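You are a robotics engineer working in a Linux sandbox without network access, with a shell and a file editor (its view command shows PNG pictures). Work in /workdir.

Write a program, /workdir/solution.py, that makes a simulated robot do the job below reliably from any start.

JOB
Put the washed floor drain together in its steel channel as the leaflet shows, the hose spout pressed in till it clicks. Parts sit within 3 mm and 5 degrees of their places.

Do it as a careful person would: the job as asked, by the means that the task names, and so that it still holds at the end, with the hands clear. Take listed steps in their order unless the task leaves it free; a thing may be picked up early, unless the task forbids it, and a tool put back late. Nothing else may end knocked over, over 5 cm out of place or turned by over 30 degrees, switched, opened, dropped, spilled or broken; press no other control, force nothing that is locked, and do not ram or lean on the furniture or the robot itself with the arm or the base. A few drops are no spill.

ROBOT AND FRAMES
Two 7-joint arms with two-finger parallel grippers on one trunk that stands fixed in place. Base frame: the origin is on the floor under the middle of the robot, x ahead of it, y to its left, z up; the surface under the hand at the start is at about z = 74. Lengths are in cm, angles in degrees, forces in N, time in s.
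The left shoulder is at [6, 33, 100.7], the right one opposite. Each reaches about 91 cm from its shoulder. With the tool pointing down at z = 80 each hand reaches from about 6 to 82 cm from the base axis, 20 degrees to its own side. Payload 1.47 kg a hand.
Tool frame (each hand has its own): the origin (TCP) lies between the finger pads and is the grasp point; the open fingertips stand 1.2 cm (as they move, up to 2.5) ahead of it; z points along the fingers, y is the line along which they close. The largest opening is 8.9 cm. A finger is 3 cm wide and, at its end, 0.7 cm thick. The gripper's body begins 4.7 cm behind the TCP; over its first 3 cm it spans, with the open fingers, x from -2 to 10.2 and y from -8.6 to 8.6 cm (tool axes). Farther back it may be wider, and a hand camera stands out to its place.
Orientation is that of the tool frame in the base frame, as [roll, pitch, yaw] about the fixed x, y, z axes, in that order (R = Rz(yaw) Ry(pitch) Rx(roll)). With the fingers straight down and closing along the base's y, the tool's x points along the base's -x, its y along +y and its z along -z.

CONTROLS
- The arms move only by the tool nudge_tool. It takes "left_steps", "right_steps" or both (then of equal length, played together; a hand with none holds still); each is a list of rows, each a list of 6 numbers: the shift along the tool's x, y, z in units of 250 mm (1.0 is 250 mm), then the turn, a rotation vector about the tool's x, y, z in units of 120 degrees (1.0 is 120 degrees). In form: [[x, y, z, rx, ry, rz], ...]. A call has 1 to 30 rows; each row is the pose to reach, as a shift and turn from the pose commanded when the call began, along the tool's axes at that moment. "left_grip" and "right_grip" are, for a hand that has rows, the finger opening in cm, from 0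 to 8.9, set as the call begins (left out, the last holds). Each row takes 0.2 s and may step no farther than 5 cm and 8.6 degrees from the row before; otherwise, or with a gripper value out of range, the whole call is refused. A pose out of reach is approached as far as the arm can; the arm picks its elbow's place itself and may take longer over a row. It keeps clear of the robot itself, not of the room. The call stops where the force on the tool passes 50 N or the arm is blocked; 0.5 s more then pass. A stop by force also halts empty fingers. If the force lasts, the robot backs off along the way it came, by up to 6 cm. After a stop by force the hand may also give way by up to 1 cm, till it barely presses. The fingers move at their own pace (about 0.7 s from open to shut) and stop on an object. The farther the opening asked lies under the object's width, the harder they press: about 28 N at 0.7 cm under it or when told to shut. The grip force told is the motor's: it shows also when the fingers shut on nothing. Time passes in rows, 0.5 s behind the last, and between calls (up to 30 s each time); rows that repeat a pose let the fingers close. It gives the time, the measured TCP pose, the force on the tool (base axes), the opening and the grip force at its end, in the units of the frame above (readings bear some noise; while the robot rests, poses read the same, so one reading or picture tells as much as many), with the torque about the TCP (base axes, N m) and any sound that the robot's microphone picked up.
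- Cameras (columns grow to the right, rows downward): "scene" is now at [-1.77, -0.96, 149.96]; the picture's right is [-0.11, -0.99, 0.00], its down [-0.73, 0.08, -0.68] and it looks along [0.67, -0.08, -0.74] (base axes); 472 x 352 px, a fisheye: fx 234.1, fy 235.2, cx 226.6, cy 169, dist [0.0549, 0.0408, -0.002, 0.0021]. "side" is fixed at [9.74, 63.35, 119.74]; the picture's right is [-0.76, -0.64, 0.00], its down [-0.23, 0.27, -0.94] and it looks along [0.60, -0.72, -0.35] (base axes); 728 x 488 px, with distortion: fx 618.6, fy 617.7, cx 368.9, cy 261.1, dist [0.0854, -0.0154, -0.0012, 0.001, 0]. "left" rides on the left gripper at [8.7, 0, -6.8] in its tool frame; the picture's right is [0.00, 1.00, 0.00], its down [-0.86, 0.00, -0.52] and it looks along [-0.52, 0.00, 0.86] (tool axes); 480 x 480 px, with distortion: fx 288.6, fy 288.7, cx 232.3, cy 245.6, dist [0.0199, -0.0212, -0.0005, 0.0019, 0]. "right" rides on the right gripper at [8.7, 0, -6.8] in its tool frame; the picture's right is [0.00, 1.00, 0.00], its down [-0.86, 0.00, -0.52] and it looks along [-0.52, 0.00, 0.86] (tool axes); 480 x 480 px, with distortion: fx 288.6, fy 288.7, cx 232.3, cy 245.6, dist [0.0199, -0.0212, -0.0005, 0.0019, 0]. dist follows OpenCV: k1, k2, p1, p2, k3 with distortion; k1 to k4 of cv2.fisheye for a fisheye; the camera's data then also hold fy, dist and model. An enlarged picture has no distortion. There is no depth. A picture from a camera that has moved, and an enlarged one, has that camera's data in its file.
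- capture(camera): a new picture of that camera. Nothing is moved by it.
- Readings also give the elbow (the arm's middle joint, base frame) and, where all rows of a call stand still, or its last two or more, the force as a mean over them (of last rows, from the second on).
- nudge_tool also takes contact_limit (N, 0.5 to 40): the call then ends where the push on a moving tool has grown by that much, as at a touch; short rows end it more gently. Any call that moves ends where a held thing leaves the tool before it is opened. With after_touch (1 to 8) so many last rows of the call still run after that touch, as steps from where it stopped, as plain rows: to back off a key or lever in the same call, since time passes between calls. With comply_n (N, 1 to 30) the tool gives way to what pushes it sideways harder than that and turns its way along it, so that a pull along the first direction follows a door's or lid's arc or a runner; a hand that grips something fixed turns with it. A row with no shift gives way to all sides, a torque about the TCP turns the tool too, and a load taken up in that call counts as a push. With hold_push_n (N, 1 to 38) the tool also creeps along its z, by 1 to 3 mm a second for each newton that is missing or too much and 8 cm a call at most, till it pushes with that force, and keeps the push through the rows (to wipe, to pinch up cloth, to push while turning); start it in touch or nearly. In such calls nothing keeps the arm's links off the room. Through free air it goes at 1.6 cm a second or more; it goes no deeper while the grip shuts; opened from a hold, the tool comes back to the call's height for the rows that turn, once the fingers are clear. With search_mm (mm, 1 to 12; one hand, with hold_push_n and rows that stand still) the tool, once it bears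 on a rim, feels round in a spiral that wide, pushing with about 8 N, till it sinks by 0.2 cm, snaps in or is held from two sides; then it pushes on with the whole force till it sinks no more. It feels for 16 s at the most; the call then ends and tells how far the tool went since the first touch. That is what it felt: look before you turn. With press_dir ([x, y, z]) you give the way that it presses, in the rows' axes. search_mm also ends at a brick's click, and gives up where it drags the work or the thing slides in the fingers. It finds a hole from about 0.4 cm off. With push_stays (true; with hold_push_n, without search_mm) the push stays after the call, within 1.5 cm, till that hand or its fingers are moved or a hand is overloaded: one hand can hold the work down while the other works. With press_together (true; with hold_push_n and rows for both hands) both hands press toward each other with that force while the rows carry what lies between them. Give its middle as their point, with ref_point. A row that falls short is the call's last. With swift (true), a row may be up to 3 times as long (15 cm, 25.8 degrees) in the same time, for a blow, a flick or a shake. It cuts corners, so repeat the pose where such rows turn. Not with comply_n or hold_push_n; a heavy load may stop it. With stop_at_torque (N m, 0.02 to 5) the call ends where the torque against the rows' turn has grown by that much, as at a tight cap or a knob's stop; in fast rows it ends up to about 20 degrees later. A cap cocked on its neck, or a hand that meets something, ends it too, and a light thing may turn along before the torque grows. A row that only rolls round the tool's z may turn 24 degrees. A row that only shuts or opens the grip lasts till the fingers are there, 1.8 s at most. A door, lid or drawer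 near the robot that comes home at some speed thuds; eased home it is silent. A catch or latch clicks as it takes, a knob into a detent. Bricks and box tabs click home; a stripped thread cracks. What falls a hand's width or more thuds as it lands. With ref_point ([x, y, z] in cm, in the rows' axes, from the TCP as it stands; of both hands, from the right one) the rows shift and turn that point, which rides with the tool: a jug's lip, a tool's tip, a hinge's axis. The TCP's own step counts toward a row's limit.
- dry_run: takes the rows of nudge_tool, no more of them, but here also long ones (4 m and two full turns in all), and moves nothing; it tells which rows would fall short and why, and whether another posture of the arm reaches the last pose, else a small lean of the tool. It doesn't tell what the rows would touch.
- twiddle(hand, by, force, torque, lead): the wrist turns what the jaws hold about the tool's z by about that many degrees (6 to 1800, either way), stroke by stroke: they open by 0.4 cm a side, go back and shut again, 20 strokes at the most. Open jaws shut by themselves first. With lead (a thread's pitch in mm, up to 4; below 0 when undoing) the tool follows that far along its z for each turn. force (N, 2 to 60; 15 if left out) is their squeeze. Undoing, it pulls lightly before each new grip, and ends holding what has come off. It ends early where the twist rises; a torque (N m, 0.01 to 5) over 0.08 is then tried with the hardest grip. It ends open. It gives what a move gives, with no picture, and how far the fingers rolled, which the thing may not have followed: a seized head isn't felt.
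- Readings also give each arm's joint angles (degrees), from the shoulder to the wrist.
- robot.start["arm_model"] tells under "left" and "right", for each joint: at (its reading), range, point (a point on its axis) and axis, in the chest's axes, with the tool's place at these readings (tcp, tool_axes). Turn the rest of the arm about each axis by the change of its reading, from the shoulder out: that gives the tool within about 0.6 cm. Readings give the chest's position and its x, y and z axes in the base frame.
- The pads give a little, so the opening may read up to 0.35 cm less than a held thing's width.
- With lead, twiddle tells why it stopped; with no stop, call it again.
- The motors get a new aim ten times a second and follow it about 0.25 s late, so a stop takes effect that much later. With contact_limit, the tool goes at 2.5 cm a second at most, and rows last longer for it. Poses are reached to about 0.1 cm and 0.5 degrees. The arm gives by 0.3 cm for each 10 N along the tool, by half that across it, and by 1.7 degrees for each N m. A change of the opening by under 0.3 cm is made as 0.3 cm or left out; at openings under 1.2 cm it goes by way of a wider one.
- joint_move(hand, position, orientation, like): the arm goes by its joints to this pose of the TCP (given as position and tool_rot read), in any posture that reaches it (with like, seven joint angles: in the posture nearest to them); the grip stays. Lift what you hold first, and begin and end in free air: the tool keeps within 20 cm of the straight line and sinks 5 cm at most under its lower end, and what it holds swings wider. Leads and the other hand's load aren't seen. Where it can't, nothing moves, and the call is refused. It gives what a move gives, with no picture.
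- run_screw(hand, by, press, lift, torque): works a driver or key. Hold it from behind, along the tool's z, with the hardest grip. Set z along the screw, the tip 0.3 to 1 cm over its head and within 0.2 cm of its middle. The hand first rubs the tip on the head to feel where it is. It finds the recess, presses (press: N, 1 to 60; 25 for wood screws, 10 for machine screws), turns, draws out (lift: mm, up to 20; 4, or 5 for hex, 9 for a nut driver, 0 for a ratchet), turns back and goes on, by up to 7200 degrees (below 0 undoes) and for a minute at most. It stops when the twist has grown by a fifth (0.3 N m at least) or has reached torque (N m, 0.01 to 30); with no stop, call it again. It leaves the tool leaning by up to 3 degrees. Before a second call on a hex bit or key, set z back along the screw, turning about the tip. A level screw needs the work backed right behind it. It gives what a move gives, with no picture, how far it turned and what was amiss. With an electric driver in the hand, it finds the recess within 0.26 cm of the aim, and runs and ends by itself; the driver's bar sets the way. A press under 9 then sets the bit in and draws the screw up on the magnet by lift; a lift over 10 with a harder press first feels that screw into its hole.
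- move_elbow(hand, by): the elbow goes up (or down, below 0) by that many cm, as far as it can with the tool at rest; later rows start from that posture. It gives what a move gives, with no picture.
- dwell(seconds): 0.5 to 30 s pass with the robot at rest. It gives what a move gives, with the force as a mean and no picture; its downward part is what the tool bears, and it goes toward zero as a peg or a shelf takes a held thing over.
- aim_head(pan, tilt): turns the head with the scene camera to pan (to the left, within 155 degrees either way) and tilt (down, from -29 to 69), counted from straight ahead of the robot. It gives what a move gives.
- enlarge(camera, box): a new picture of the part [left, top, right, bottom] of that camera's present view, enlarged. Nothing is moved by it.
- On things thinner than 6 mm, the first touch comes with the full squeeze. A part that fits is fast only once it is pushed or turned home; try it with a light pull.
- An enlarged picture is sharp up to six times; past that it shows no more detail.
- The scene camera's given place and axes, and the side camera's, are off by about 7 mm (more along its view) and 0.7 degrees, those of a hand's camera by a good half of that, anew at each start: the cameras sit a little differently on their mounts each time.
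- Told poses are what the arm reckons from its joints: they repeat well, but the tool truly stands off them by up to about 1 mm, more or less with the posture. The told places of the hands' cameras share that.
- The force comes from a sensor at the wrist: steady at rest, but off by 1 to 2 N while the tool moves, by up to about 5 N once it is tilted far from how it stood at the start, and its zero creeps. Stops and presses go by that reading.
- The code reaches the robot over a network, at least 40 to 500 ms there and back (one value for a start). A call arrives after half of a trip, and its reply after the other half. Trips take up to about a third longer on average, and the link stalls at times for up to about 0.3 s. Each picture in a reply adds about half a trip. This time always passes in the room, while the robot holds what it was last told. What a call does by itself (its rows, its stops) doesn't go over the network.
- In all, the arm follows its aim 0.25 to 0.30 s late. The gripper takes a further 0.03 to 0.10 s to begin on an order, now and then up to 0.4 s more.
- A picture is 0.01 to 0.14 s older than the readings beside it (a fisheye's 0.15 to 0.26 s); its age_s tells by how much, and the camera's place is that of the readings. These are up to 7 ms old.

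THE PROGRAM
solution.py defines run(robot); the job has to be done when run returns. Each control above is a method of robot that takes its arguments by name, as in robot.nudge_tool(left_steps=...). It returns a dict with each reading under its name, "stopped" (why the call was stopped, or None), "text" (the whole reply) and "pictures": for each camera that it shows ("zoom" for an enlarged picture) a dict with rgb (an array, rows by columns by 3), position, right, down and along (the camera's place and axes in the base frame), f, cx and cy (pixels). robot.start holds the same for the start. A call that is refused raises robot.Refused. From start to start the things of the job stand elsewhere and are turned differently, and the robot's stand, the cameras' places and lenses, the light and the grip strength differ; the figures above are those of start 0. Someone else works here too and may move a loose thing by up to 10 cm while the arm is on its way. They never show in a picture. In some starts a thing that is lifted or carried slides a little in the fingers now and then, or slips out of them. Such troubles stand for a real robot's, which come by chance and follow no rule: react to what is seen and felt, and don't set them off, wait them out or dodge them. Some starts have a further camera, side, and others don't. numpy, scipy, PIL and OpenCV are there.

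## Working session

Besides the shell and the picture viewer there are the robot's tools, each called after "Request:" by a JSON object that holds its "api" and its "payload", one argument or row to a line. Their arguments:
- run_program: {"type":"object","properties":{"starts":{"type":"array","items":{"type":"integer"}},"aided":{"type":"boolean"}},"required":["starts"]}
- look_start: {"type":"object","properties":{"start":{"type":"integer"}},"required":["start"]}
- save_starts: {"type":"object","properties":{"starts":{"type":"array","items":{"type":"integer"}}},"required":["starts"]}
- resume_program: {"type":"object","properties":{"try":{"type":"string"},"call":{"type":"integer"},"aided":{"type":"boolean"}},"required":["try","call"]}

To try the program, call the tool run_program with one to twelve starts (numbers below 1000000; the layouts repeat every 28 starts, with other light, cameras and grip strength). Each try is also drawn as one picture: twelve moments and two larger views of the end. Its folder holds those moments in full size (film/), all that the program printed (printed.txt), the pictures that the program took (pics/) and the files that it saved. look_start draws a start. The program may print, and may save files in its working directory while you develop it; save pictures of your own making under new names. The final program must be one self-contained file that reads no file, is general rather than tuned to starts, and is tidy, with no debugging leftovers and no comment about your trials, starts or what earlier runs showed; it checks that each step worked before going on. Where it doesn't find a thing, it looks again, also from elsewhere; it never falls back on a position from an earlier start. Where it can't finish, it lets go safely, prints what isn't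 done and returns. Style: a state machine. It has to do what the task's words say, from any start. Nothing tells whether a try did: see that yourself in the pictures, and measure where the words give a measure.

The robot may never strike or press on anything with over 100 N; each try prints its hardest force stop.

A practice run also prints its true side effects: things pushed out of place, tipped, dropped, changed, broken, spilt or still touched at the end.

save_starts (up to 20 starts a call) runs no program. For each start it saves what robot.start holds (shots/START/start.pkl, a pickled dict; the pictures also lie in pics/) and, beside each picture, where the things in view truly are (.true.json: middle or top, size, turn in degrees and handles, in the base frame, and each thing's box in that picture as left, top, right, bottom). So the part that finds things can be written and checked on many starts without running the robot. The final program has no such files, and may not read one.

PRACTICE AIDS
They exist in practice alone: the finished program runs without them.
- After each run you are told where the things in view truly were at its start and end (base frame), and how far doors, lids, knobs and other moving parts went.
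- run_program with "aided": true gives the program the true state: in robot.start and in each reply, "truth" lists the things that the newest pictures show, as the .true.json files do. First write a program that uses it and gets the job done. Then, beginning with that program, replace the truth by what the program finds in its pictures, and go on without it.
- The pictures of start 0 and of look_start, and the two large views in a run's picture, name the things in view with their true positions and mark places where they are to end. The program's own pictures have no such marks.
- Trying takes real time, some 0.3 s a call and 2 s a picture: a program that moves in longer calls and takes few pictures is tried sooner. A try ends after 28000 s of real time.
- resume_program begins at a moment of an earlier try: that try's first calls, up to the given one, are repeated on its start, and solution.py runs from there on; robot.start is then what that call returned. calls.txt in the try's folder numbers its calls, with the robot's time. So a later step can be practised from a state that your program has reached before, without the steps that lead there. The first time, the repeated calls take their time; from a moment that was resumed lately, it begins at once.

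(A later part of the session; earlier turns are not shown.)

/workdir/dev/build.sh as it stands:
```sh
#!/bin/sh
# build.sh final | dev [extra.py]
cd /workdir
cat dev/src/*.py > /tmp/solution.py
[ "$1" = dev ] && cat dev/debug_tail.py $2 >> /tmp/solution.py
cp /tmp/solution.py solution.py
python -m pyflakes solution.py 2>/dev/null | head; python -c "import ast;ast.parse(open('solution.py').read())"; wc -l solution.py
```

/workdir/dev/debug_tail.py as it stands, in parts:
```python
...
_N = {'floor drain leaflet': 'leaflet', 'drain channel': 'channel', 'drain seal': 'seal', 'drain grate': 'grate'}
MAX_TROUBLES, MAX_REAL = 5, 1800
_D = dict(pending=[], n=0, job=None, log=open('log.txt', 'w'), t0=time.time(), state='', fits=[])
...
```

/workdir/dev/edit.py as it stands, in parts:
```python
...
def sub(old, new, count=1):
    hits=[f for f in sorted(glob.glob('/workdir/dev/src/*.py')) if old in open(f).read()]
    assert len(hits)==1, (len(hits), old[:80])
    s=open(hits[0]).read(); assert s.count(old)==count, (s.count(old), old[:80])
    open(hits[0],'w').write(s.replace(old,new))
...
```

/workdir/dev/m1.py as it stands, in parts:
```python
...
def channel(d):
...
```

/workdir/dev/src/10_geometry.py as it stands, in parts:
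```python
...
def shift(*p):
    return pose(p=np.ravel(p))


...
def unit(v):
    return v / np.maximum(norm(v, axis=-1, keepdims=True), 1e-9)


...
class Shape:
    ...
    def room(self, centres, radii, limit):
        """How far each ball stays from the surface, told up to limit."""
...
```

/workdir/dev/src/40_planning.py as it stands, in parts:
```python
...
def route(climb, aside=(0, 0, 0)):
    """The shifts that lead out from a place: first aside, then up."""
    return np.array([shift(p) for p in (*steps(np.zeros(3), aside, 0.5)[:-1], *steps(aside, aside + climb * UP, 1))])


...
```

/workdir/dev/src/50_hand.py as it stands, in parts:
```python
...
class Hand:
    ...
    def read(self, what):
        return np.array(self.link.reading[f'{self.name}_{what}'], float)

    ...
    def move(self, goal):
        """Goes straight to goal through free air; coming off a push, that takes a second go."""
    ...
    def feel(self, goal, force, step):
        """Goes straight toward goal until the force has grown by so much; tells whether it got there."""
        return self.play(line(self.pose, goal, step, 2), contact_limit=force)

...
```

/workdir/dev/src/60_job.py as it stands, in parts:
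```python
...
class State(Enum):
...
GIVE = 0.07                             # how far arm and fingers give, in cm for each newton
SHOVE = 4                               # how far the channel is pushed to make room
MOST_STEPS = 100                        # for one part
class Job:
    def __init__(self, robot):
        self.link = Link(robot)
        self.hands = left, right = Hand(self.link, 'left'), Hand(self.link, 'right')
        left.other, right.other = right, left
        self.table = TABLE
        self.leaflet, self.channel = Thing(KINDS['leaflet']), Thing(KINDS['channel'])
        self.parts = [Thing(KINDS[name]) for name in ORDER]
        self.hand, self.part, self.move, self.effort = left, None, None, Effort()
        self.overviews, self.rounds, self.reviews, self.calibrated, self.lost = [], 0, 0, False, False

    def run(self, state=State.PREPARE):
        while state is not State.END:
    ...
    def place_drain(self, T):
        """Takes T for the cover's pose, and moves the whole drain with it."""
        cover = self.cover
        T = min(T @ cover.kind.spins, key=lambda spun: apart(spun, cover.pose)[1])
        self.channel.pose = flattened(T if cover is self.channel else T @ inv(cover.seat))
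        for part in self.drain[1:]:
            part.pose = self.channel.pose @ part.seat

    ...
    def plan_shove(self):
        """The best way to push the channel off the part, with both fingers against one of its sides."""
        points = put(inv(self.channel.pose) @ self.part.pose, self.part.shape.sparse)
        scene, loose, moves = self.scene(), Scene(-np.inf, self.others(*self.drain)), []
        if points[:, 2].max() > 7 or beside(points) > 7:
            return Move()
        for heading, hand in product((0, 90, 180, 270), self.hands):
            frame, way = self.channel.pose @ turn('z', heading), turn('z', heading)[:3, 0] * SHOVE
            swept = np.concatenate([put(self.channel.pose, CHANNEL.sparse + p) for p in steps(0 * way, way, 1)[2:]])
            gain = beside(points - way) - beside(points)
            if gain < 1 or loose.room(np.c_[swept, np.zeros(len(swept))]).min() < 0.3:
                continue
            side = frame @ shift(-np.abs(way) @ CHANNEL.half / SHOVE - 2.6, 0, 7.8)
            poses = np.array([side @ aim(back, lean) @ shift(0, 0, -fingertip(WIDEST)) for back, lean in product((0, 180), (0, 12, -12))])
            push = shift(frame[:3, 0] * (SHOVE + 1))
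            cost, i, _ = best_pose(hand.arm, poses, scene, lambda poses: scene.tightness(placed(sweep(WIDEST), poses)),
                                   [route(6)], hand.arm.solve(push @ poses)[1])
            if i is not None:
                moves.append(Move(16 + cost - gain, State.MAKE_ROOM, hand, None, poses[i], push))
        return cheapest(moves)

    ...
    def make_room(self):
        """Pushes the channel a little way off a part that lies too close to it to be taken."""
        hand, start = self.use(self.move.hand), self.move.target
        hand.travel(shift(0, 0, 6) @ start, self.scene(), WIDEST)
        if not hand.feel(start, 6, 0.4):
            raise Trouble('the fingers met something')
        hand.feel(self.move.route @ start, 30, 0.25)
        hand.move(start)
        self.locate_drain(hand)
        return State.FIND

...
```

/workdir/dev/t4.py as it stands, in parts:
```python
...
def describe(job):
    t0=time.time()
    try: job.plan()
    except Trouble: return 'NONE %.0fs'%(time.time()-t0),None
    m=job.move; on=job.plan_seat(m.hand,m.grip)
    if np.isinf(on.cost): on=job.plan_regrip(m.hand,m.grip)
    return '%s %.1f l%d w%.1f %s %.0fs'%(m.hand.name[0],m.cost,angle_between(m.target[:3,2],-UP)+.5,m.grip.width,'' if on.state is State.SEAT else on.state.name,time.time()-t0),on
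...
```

View /workdir/runs/017_start2/film.png

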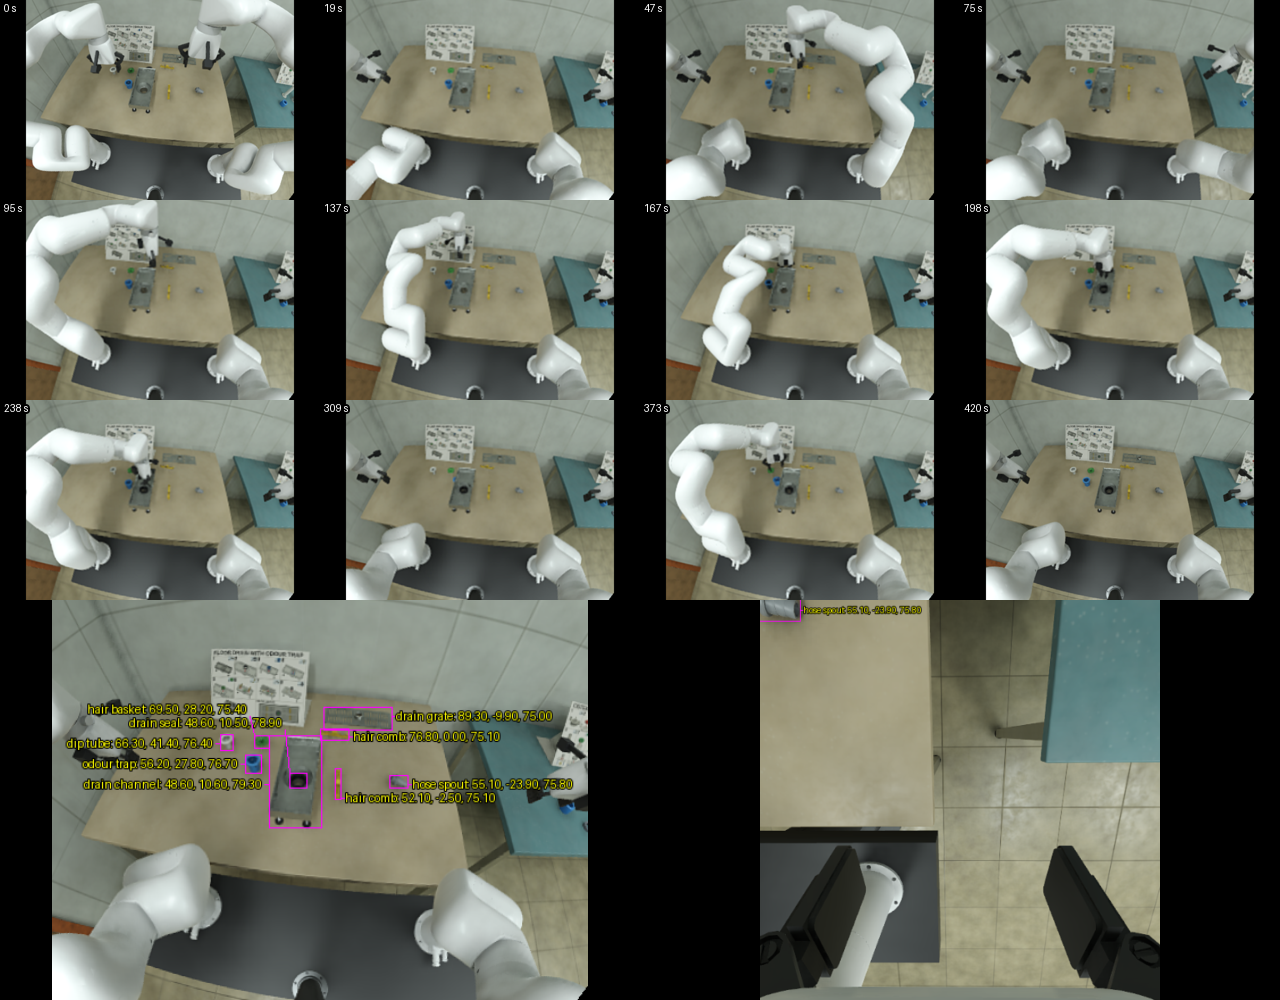

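```bash
cd /workdir && cat dev/t4.py dev/t5.py dev/edit.py dev/bench.py; cat runs/017_start2/printed.txt | head; ls runs/017_start2
```

```text
import glob
for f in sorted(glob.glob('/workdir/dev/src/*.py')): exec(open(f).read())
import pickle, time, sys, json
from types import SimpleNamespace as NS
np.set_printoptions(precision=2,suppress=True,linewidth=170)
NAMES={'floor drain leaflet':'leaflet','drain channel':'channel','drain seal':'seal','drain grate':'grate'}
def layout(s):
    st=pickle.load(open(f'/workdir/shots/{s}/start.pkl','rb')); T={}
    for f in glob.glob(f'/workdir/shots/{s}/pics/*.true.json'):
        for t in json.load(open(f))['things']: T[(t['name'],tuple(t['centre']))]=t
    for f in glob.glob(f'/workdir/runs/006_start{s}/log.pkl'):
        for e in pickle.load(open(f,'rb')):
            for t in e['truth']:
                if 'leaf' in t['name']: T[('l',0)]=t
    job=Job(NS(start=st))
    for t in T.values():
        k=KINDS[NAMES.get(t['name'],t['name'])]
        if k.name=='leaflet': P=shift(t['centre'][0]-9.65+6.7,t['centre'][1],74)@k.resting(-63,t['yaw']+90)
        else: P=shift(*t['centre'][:2],74)@k.resting(t['tilt'],t['yaw'])
        free=[x for x in (job.leaflet,job.channel,*job.parts) if x.kind is k and x.pose is None]
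        if free: free[0].pose=P
    return job
def describe(job):
    t0=time.time()
    try: job.plan()
    except Trouble: return 'NONE %.0fs'%(time.time()-t0),None
    m=job.move; on=job.plan_seat(m.hand,m.grip)
    if np.isinf(on.cost): on=job.plan_regrip(m.hand,m.grip)
    return '%s %.1f l%d w%.1f %s %.0fs'%(m.hand.name[0],m.cost,angle_between(m.target[:3,2],-UP)+.5,m.grip.width,'' if on.state is State.SEAT else on.state.name,time.time()-t0),on
if __name__=='__main__':
  print({n:len(k.grips) for n,k in KINDS.items()})
  for s in sys.argv[1:]:
    job=layout(s); line='%2s'%s
    for p in job.parts:
        job.part=p; text,on=describe(job); line+=' | %s %s'%(p.kind.name[-4:],text)
        p.seat=on.target if on and on.state is State.SEAT else p.kind.seats[0]
        p.pose=job.channel.pose@p.seat; p.done=True
    print(line,flush=True)
# planner test: one part (or the channel) shifted 4..10 cm so that the part ends near the channel
exec(open('/workdir/dev/t4.py').read().split("if __name__")[0])
rng=np.random.default_rng(int(sys.argv[1])); n=near=0; t0=time.time()
def outside(job,p):
    pts=put(inv(job.channel.pose)@p.pose,p.shape.sparse); return (np.abs(pts[:,:2])-CHANNEL.half[:2]).max(1).min()
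while time.time()-t0<float(sys.argv[2]):
    s=rng.integers(14); job=layout(s); things=[t for t in (job.channel,*job.parts) if t.pose is not None]
    if len(things)<9: continue
    was={id(p):outside(job,p) for p in job.parts}
    t=job.channel if rng.random()<.3 else things[1+rng.integers(8)]
    a=rng.uniform(0,6.283); t.pose=shift(*(rng.uniform(5,10)*np.array([np.cos(a),np.sin(a),0])))@t.pose
    pts=put(t.pose,t.shape.sparse)
    if Scene(-np.inf,job.others(t)).room(np.c_[pts,np.zeros(len(pts))]).min()<.5: continue
    n+=1
    for p in job.parts:
        job.part=p
        if outside(job,p)<min(3,was[id(p)]-.5):
            near+=1; text,on=describe(job); c=put(inv(job.channel.pose),p.middle)
            print(s,t.kind.name[-7:],p.kind.name[-6:],'centre out %.1f'%(np.abs(c[:2])-CHANNEL.half[:2]).max(),p.middle[:2].round(),text,(job.move.route[-1,:2,3].round(),job.move.grip.swivel) if on else '',flush=True)
        p.seat=p.kind.seats[-1 if p is job.parts[5] else 0]; p.pose=job.channel.pose@p.seat; p.done=True
print('moves',n,'near',near)
import glob
def sub(old, new, count=1):
    hits=[f for f in sorted(glob.glob('/workdir/dev/src/*.py')) if old in open(f).read()]
    assert len(hits)==1, (len(hits), old[:80])
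    s=open(hits[0]).read(); assert s.count(old)==count, (s.count(old), old[:80])
    open(hits[0],'w').write(s.replace(old,new))
def redef(name, new, indent='    '):
    import re
    for f in sorted(glob.glob('/workdir/dev/src/*.py')):
        s=open(f).read()
        m=list(re.finditer(r'^%sdef %s\(.*?(?=^\n*(?:%s)?\S(?<![ ]))'%(indent,name,indent) ,s,re.S|re.M))
        lines=s.split('\n'); at=[i for i,l in enumerate(lines) if l.startswith(f'{indent}def {name}(')]
        if len(at)==1:
            i=at[0]; j=i+1
            while j<len(lines) and (not lines[j].strip() or lines[j].startswith(indent+' ')): j+=1
            while not lines[j-1].strip(): j-=1
            open(f,'w').write('\n'.join(lines[:i]+(new.strip('\n').split('\n') if new.strip() else [])+lines[j:])); return
        assert not at, name
    raise KeyError(name)
import glob
for f in sorted(glob.glob('/workdir/dev/src/*.py')): exec(open(f).read())
import pickle, time, sys, json
from types import SimpleNamespace as NS
np.set_printoptions(precision=2,suppress=True,linewidth=170)
NAMES={'floor drain leaflet':'leaflet','drain channel':'channel','drain seal':'seal','drain grate':'grate'}
def folder(run): return glob.glob(f'/workdir/runs/{run}*')[0]
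def restore(job, snap):
    for t, (_, t.pose, t.seat, t.done) in zip((job.leaflet, job.channel, *job.parts), snap['things']): pass
    job.table, job.calibrated, job.rounds = snap['table'], snap['calibrated'], 1
    job.part = None if snap['part'] is None else job.parts[snap['part']]
    for h in job.hands:
        d = snap['hands'][h.name]
        h.camera.mount, h.camera.table_tint, h.bias, h.asked = d['mount'], d['tint'], d['bias'], d['asked']
        h.load, h.grip = job.part if d['load'] else None, d['grip'] and Grip(*d['grip'])
        T = d['pose']
        job.link.reading.update({h.name+'_position': T[:3,3]-h.bias, h.name+'_tool_rot': Rotation.from_matrix(T[:3,:3]).as_euler('xyz',degrees=True), h.name+'_joint angles': d['q'], h.name+'_width': d['grip'][1] if d['load'] else d['asked']})
        if h.name == snap['hand']: job.hand = h
    return job
def new_job(run): return Job(NS(start=pickle.load(open(folder(run)+'/start.pkl','rb'))))
def snap(run, name): return restore(new_job(run), pickle.load(open(glob.glob(f'{folder(run)}/s{name}*.pkl')[0],'rb')))
def load(run, n, when='before', job=None):
    d=pickle.load(open(f'{folder(run)}/v{n:03d}.pkl','rb'))
    job=job or restore(new_job(run), d[when])
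    hand=next(h for h in job.hands if h.name==d['hand'])
    if hand.camera.table_tint is None: hand.camera.table_tint=d['after']['hands'][hand.name]['tint']
    return job, View(d['rgb'],d['told'],d['focus'],d['centre'],hand.camera,d['balls']), d
def truth(d, name): return [x for x in d['truth'] or [] if NAMES.get(x['name'],x['name'])==name]
def draw(view, items, name=None, k=1):
    img=cv2.resize(view.rgb,None,fx=k,fy=k,interpolation=cv2.INTER_CUBIC)
    for (shape,T),c in zip(items,[(255,0,0),(0,255,255),(255,0,255),(0,255,0),(255,255,0)]*9):
        for u,v in view.outline(shape,T,())[1]: img[int((v+.5)*k),int((u+.5)*k)]=c
    if name: cv2.imwrite(name,img[...,::-1])
    return img
Not done: odour trap, dip tube, hair basket, hair comb, hair comb, grate, hose spout
real 258 s, calls 171, pictures 9
calls.txt
film
film.png
log.txt
pics
printed.txt
s130_make_room.pkl
s142_find.pkl
s147_pick.pkl
s147_plan.pkl
s158_inspect.pkl
s159_let_go.pkl
s159_put_down.pkl
s168_finish.pkl
solution.py
start.pkl
v000.jpg
v000.pkl
v001.jpg
v001.pkl
v002.jpg
v002.pkl
v003.jpg
v003.pkl
v004.jpg
v004.pkl
v005.jpg
v005.pkl
v006.jpg
v006.pkl
v007.jpg
v007.pkl
v008.jpg
v008.pkl
```

```bash
cd /workdir && cat > /tmp/e.py <<'EOF'
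exec(open('/workdir/dev/edit.py').read())
sub("""            if gain < 1 or loose.room(""", """            if gain < 1 or norm(self.shoved + frame[:3, 0] * SHOVE) > SHOVE + 0.5 or loose.room(""")
sub("""        self.overviews, self.rounds, self.reviews, self.calibrated, self.lost = [], 0, 0, False, False
""", """        self.overviews, self.rounds, self.reviews, self.calibrated, self.lost = [], 0, 0, False, False
        self.shoved = np.zeros(3)
""")
sub("""        hand.feel(self.move.route @ start, 30, 0.25)
""", """        self.shoved += unit(self.move.route[:3, 3]) * SHOVE
        hand.feel(self.move.route @ start, 30, 0.25)
""")
sub("SHOVE = 4                               # how far the channel is pushed to make room", "SHOVE = 4                               # how far in all the channel may be pushed to make room")
s=open('/workdir/dev/t4.py').read()
s=s.replace("""    m=job.move; on=""","""    m=job.move
    if m.state is State.MAKE_ROOM:
        was=job.channel.pose; way=unit(m.route[:3,3]); job.shoved+=way*SHOVE; job.place_drain(shift(way*3.4)@was)
        text,on=describe(job); return 'SHOVE '+text,on
    on=""")
open('/workdir/dev/t4.py','w').write(s)
EOF
python /tmp/e.py && (timeout 500 python dev/t5.py 1 400 > /tmp/t5a.txt 2>&1 & timeout 500 python dev/t5.py 2 400 > /tmp/t5b.txt 2>&1; wait); cat /tmp/t5a.txt /tmp/t5b.txt | grep -E "NONE|SHOVE|moves|Error|PUT"
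```

```text
11 channel r comb centre out 6.3 [45. -0.] SHOVE l 1.1 l22 w1.4  1s (array([0., 0.]), 0)
2 channel r trap centre out -0.6 [54. 26.] l 10.7 l60 w4.1 PUT_DOWN 24s (array([0., 5.]), 0)
2 channel seal centre out 5.5 [71. 14.] SHOVE l 0.4 l0 w1.4  1s (array([0., 0.]), 0)
2 channel r comb centre out 6.1 [52. -2.] SHOVE l 3.6 l22 w1.4  2s (array([0., 0.]), 38)
8 channel  spout centre out 9.1 [ 48. -24.] SHOVE r 5.0 l16 w2.9 HAND_OVER 15s (array([0., 0.]), 0)
6 channel seal centre out 6.0 [47. 27.] SHOVE l 0.6 l8 w1.4  1s (array([0., 0.]), 0)
7 channel seal centre out 5.0 [49.  9.] SHOVE r 0.4 l0 w1.4  2s (array([0., 0.]), 0)
10 channel seal centre out 0.7 [70.  3.] NONE 8s 
11 ir comb r comb centre out 2.4 [54.  4.] SHOVE NONE 12s 
10 channel r trap centre out 3.8 [71. 20.] SHOVE l 0.4 l0 w5.4  0s (array([0., 0.]), 0)
4 channel r comb centre out 4.6 [79. -1.] SHOVE r 9.1 l30 w1.4 PUT_DOWN 4s (array([0., 0.]), 0)
11 channel r comb centre out 4.2 [45. -0.] SHOVE l 3.1 l30 w1.4  2s (array([0., 0.]), -20)
11 channel r comb centre out 6.0 [45. -0.] SHOVE l 1.4 l22 w1.4  1s (array([0., 0.]), 0)
7 seal seal centre out 1.0 [58. 12.] SHOVE NONE 28s 
moves 200 near 64
4 channel r comb centre out 9.6 [79. -1.] SHOVE r 3.3 l30 w1.4  1s (array([0., 0.]), 0)
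13 ir comb r comb centre out 2.4 [ 65. -15.] r 9.6 l8 w1.4 PUT_DOWN 12s (array([ 1., -3.]), 0)
7 seal seal centre out 5.0 [54.  8.] SHOVE l 0.4 l0 w1.4  2s (array([0., 0.]), 0)
3 channel seal centre out 7.0 [74.  2.] SHOVE l 1.0 l15 w1.4  1s (array([0., 0.]), 0)
13 channel r comb centre out 4.4 [ 66. -24.] SHOVE r 1.7 l22 w1.4  1s (array([0., 0.]), 0)
9 channel r comb centre out 5.5 [66. -5.] SHOVE r 1.7 l8 w1.4  1s (array([0., 0.]), 0)
2 ir comb r comb centre out 5.2 [50.  6.] SHOVE l 4.5 l30 w1.4  2s (array([0., 0.]), 38)
4 channel r comb centre out 10.3 [79. -1.] SHOVE r 5.2 l30 w1.4  1s (array([0., 0.]), 0)
7 ir comb r comb centre out 4.5 [55. -1.] SHOVE r 4.2 l22 w1.4  2s (array([0., 0.]), 38)
11 channel r comb centre out 4.4 [45. -0.] SHOVE l 3.0 l30 w1.4  2s (array([0., 0.]), -20)
8 channel  spout centre out 6.8 [ 48. -24.] SHOVE r 5.0 l16 w2.9 HAND_OVER 14s (array([0., 0.]), 0)
7 ir comb r comb centre out 4.6 [ 51. -12.] SHOVE l 0.0 l0 w1.4  0s (array([0., 0.]), 0)
2 channel r comb centre out 6.1 [52. -2.] SHOVE l 3.6 l22 w1.4  2s (array([0., 0.]), 38)
8 e spout  spout centre out 6.8 [ 49. -17.] SHOVE r 4.8 l1 w2.9 HAND_OVER 18s (array([0., 0.]), 0)
11 channel seal centre out 5.6 [53. 28.] SHOVE l 0.4 l0 w1.4  1s (array([0., 0.]), 0)
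5 seal seal centre out 6.1 [61.  6.] SHOVE l 0.3 l0 w1.4  1s (array([0., 0.]), 0)
4 channel r comb centre out 4.9 [79. -1.] SHOVE r 4.1 l38 w1.4  1s (array([0., 0.]), 0)
4 channel seal centre out 3.0 [54. 11.] NONE 48s 
moves 214 near 61
```

```bash
cd /workdir && sed -i 's/MAX_TROUBLES, MAX_REAL = 5, 1800/MAX_TROUBLES, MAX_REAL = 6, 2600/' dev/debug_tail.py && dev/build.sh dev
```

```text
1958 solution.py
```

Request:
{"api": "run_program", "payload": {
  "starts": [1,2,4,5],
  "aided": true
}}

```text
start 1: the program ran to its end; ended at 918 s after 435 calls; force stops 1, the hardest at 106 N; side effects: none; picture: runs/018_start1/film.png
truly, at the start (base frame, cm): drain channel middle [51.3, -1.6, 79.3], turned -37.0 degrees; drain seal middle [72.1, 32.5, 75.2], turned 116.0 degrees; odour trap middle [57.5, 29.3, 76.7], turned 149.0 degrees; dip tube middle [75.3, 20.1, 76.4], turned -83.0 degrees; hair basket middle [74.6, 7.1, 75.4], turned -91.0 degrees; hair comb middle [51.8, -40.6, 75.1], turned 136.0 degrees; hair comb middle [47.7, -19.8, 75.1], turned 103.0 degrees; drain grate middle [85.5, -40.4, 75.0], turned 118.0 degrees; hose spout middle [47.6, -31.5, 75.8], turned 9.0 degrees
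truly, at the end (base frame, cm): drain channel middle [51.3, -1.6, 79.3], turned -37.0 degrees; drain seal middle [51.3, -1.7, 78.9], turned 138.0 degrees; odour trap middle [51.3, -1.7, 78.3], turned 160.0 degrees; dip tube middle [51.3, -1.7, 79.4], turned -83.0 degrees; hair basket middle [51.3, -1.7, 82.4], turned -91.0 degrees; hair comb middle [44.3, 3.7, 82.6], turned 143.0 degrees; hair comb middle [58.3, -6.9, 82.6], turned 143.0 degrees; drain grate middle [51.2, -1.6, 85.0], turned 143.0 degrees; hose spout middle [51.2, -1.6, 87.7], turned -63.0 degrees
The seal sits within 0.6 mm and 0.2 degrees of its place.
The odour trap sits within 0.3 mm and 0.3 degrees of its place.
The dip tube sits within 0.4 mm and 0.5 degrees of its place.
PICK: the hair basket has slipped out of the fingers
The hair basket sits within 0.9 mm and 0.3 degrees of its place.
The hair comb sits within 0.6 mm and 1.1 degrees of its place.
The hair comb sits within 1.1 mm and 0.6 degrees of its place.
The grate sits within 1.7 mm and 0.4 degrees of its place.
The hose spout sits within 1.8 mm and 0.1 degrees of its place.
The drain is put together.
real 909 s, calls 435, pictures 134

start 2: the program ran to its end; ended at 1121 s after 500 calls; force stops 0; side effects: none; picture: runs/018_start2/film.png
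truly, at the start (base frame, cm): drain channel middle [48.6, 14.0, 79.3], turned -1.0 degrees; drain seal middle [71.3, 13.9, 75.2], turned -170.0 degrees; odour trap middle [54.1, 25.7, 76.7], turned -132.0 degrees; dip tube middle [66.3, 41.4, 76.4], turned -8.0 degrees; hair basket middle [69.5, 28.2, 75.4], turned 172.0 degrees; hair comb middle [76.8, 0.0, 75.1], turned -6.0 degrees; hair comb middle [52.1, -2.5, 75.1], turned 91.0 degrees; drain grate middle [89.3, -9.9, 75.0], turned -90.0 degrees; hose spout middle [55.1, -23.9, 75.8], turned -155.0 degrees
truly, at the end (base frame, cm): drain channel middle [48.6, 14.0, 79.3], turned -1.0 degrees; drain seal middle [48.7, 14.0, 78.9], turned 90.0 degrees; odour trap middle [48.7, 14.0, 78.4], turned -130.0 degrees; dip tube middle [48.7, 14.0, 79.4], turned -12.0 degrees; hair basket middle [48.7, 14.1, 82.5], turned 169.0 degrees; hair comb middle [57.4, 14.0, 82.6], turned -1.0 degrees; hair comb middle [39.8, 14.2, 82.6], turned 180.0 degrees; drain grate middle [48.5, 14.0, 85.0], turned -1.0 degrees; hose spout middle [48.5, 14.0, 87.7], turned -47.0 degrees
The seal sits within 0.5 mm and 0.7 degrees of its place.
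The odour trap sits within 0.7 mm and 0.6 degrees of its place.
The dip tube sits within 1.2 mm and 0.7 degrees of its place.
PICK: the hair basket has slipped out of the fingers
The hair basket sits within 1.1 mm and 1.1 degrees of its place.
The hair comb sits within 0.9 mm and 1.0 degrees of its place.
The hair comb sits within 0.9 mm and 0.6 degrees of its place.
The grate sits within 1.2 mm and 0.2 degrees of its place.
PICK: the fingers closed to 3.5 cm on the hose spout
The hose spout sits within 0.8 mm and 0.2 degrees of its place.
The drain is put together.
real 1070 s, calls 500, pictures 153

start 4: the program ran to its end; ended at 1097 s after 508 calls; force stops 0; side effects: none; picture: runs/018_start4/film.png
truly, at the start (base frame, cm): drain channel middle [51.4, -8.9, 79.3], turned -145.0 degrees; drain seal middle [53.5, 10.8, 75.2], turned -4.0 degrees; odour trap middle [72.5, 8.7, 76.7], turned 5.0 degrees; dip tube middle [65.4, 8.9, 76.4], turned 179.0 degrees; hair basket middle [52.9, 21.7, 75.4], turned 143.0 degrees; hair comb middle [42.3, -26.1, 75.1], turned -80.0 degrees; hair comb middle [78.6, -1.3, 75.1], turned -24.0 degrees; drain grate middle [75.2, -38.5, 75.0], turned -88.0 degrees; hose spout middle [59.6, -29.8, 75.8], turned 115.0 degrees
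truly, at the end (base frame, cm): drain channel middle [51.4, -8.9, 79.3], turned -145.0 degrees; drain seal middle [51.4, -8.9, 78.9], turned -35.0 degrees; odour trap middle [51.4, -8.9, 78.3], turned -6.0 degrees; dip tube middle [51.5, -8.9, 79.4], turned 174.0 degrees; hair basket middle [51.4, -8.9, 82.4], turned 136.0 degrees; hair comb middle [44.1, -13.8, 82.6], turned 35.0 degrees; hair comb middle [58.7, -3.9, 82.6], turned 35.0 degrees; drain grate middle [45.0, 10.0, 75.0], turned 10.0 degrees; hose spout middle [45.0, 10.0, 77.7], turned 68.0 degrees
The seal sits within 0.8 mm and 0.1 degrees of its place.
PICK: the odour trap is not where it was
The odour trap sits within 0.7 mm and 0.2 degrees of its place.
The dip tube sits within 0.8 mm and 0.2 degrees of its place.
The hair basket sits within 0.6 mm and 0.5 degrees of its place.
The hair comb sits within 0.6 mm and 1.0 degrees of its place.
The hair comb sits within 0.7 mm and 0.8 degrees of its place.
The grate sits within 2.2 mm and 0.6 degrees of its place.
PICK: the fingers closed to 4.0 cm on the hose spout
CHECK: the channel is not where it was
RECOVER: the channel does not show
RECOVER: the channel does not show
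RECOVER: the channel does not show
^^^^^^^^^
SystemError: dev abort: the channel does not show

real 1090 s, calls 508, pictures 159

start 5: the program ran to its end; ended at 1003 s after 473 calls; force stops 0; side effects: none; picture: runs/018_start5/film.png
truly, at the start (base frame, cm): drain channel middle [49.5, 11.2, 79.3], turned -67.0 degrees; drain seal middle [69.1, 0.6, 75.2], turned -27.0 degrees; odour trap middle [69.7, 16.6, 76.7], turned -130.0 degrees; dip tube middle [65.8, 40.2, 76.4], turned 77.0 degrees; hair basket middle [75.6, 30.1, 75.4], turned -147.0 degrees; hair comb middle [66.1, -15.2, 75.1], turned 59.0 degrees; hair comb middle [76.2, -37.5, 75.1], turned 24.0 degrees; drain grate middle [88.1, -31.0, 75.0], turned 94.0 degrees; hose spout middle [41.0, -33.3, 75.8], turned -178.0 degrees
truly, at the end (base frame, cm): drain channel middle [49.5, 11.2, 79.3], turned -67.0 degrees; drain seal middle [49.6, 11.2, 78.9], turned -26.0 degrees; odour trap middle [49.6, 11.2, 78.3], turned -137.0 degrees; dip tube middle [49.6, 11.2, 79.4], turned 81.0 degrees; hair basket middle [49.6, 11.2, 82.4], turned -143.0 degrees; hair comb middle [53.0, 3.2, 82.6], turned 113.0 degrees; hair comb middle [46.1, 19.3, 82.6], turned 113.0 degrees; drain grate middle [49.6, 11.2, 85.0], turned 113.0 degrees; hose spout middle [49.6, 11.2, 87.7], turned -135.0 degrees
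PICK: the seal is not where it was
The seal sits within 0.7 mm and 0.6 degrees of its place.
The odour trap sits within 0.2 mm and 0.3 degrees of its place.
The dip tube sits within 0.3 mm and 0.5 degrees of its place.
The hair basket sits within 1.0 mm and 0.3 degrees of its place.
The hair comb sits within 0.6 mm and 0.4 degrees of its place.
The hair comb sits within 0.5 mm and 0.2 degrees of its place.
The grate sits within 1.8 mm and 0.3 degrees of its place.
PICK: the fingers closed to 1.9 cm on the hose spout
The hose spout sits within 2.1 mm and 0.1 degrees of its place.
The drain is put together.
real 964 s, calls 473, pictures 146
```

```bash
cd /workdir; grep -n -i -E "force|TROUBLE" runs/018_start1/log.txt | cut -c1-260; grep -n -i -E "106|passed|force on" runs/018_start1/calls.txt | head -5 | cut -c1-300
```

```text
199:  c166 nudge l n29 L4.5 t373 [51.23 -1.69 83.31] F [-0.2 -0.2 -0.1] w 5.08 23.4 q [ 38  24   1 109  -7  41  40] row 29 (left hand): the force on the tool passed its limit at 106 N (the readings are from
233:  TROUBLE the hair basket has slipped out of the fingers
106:106 253.2 s enlarge
```

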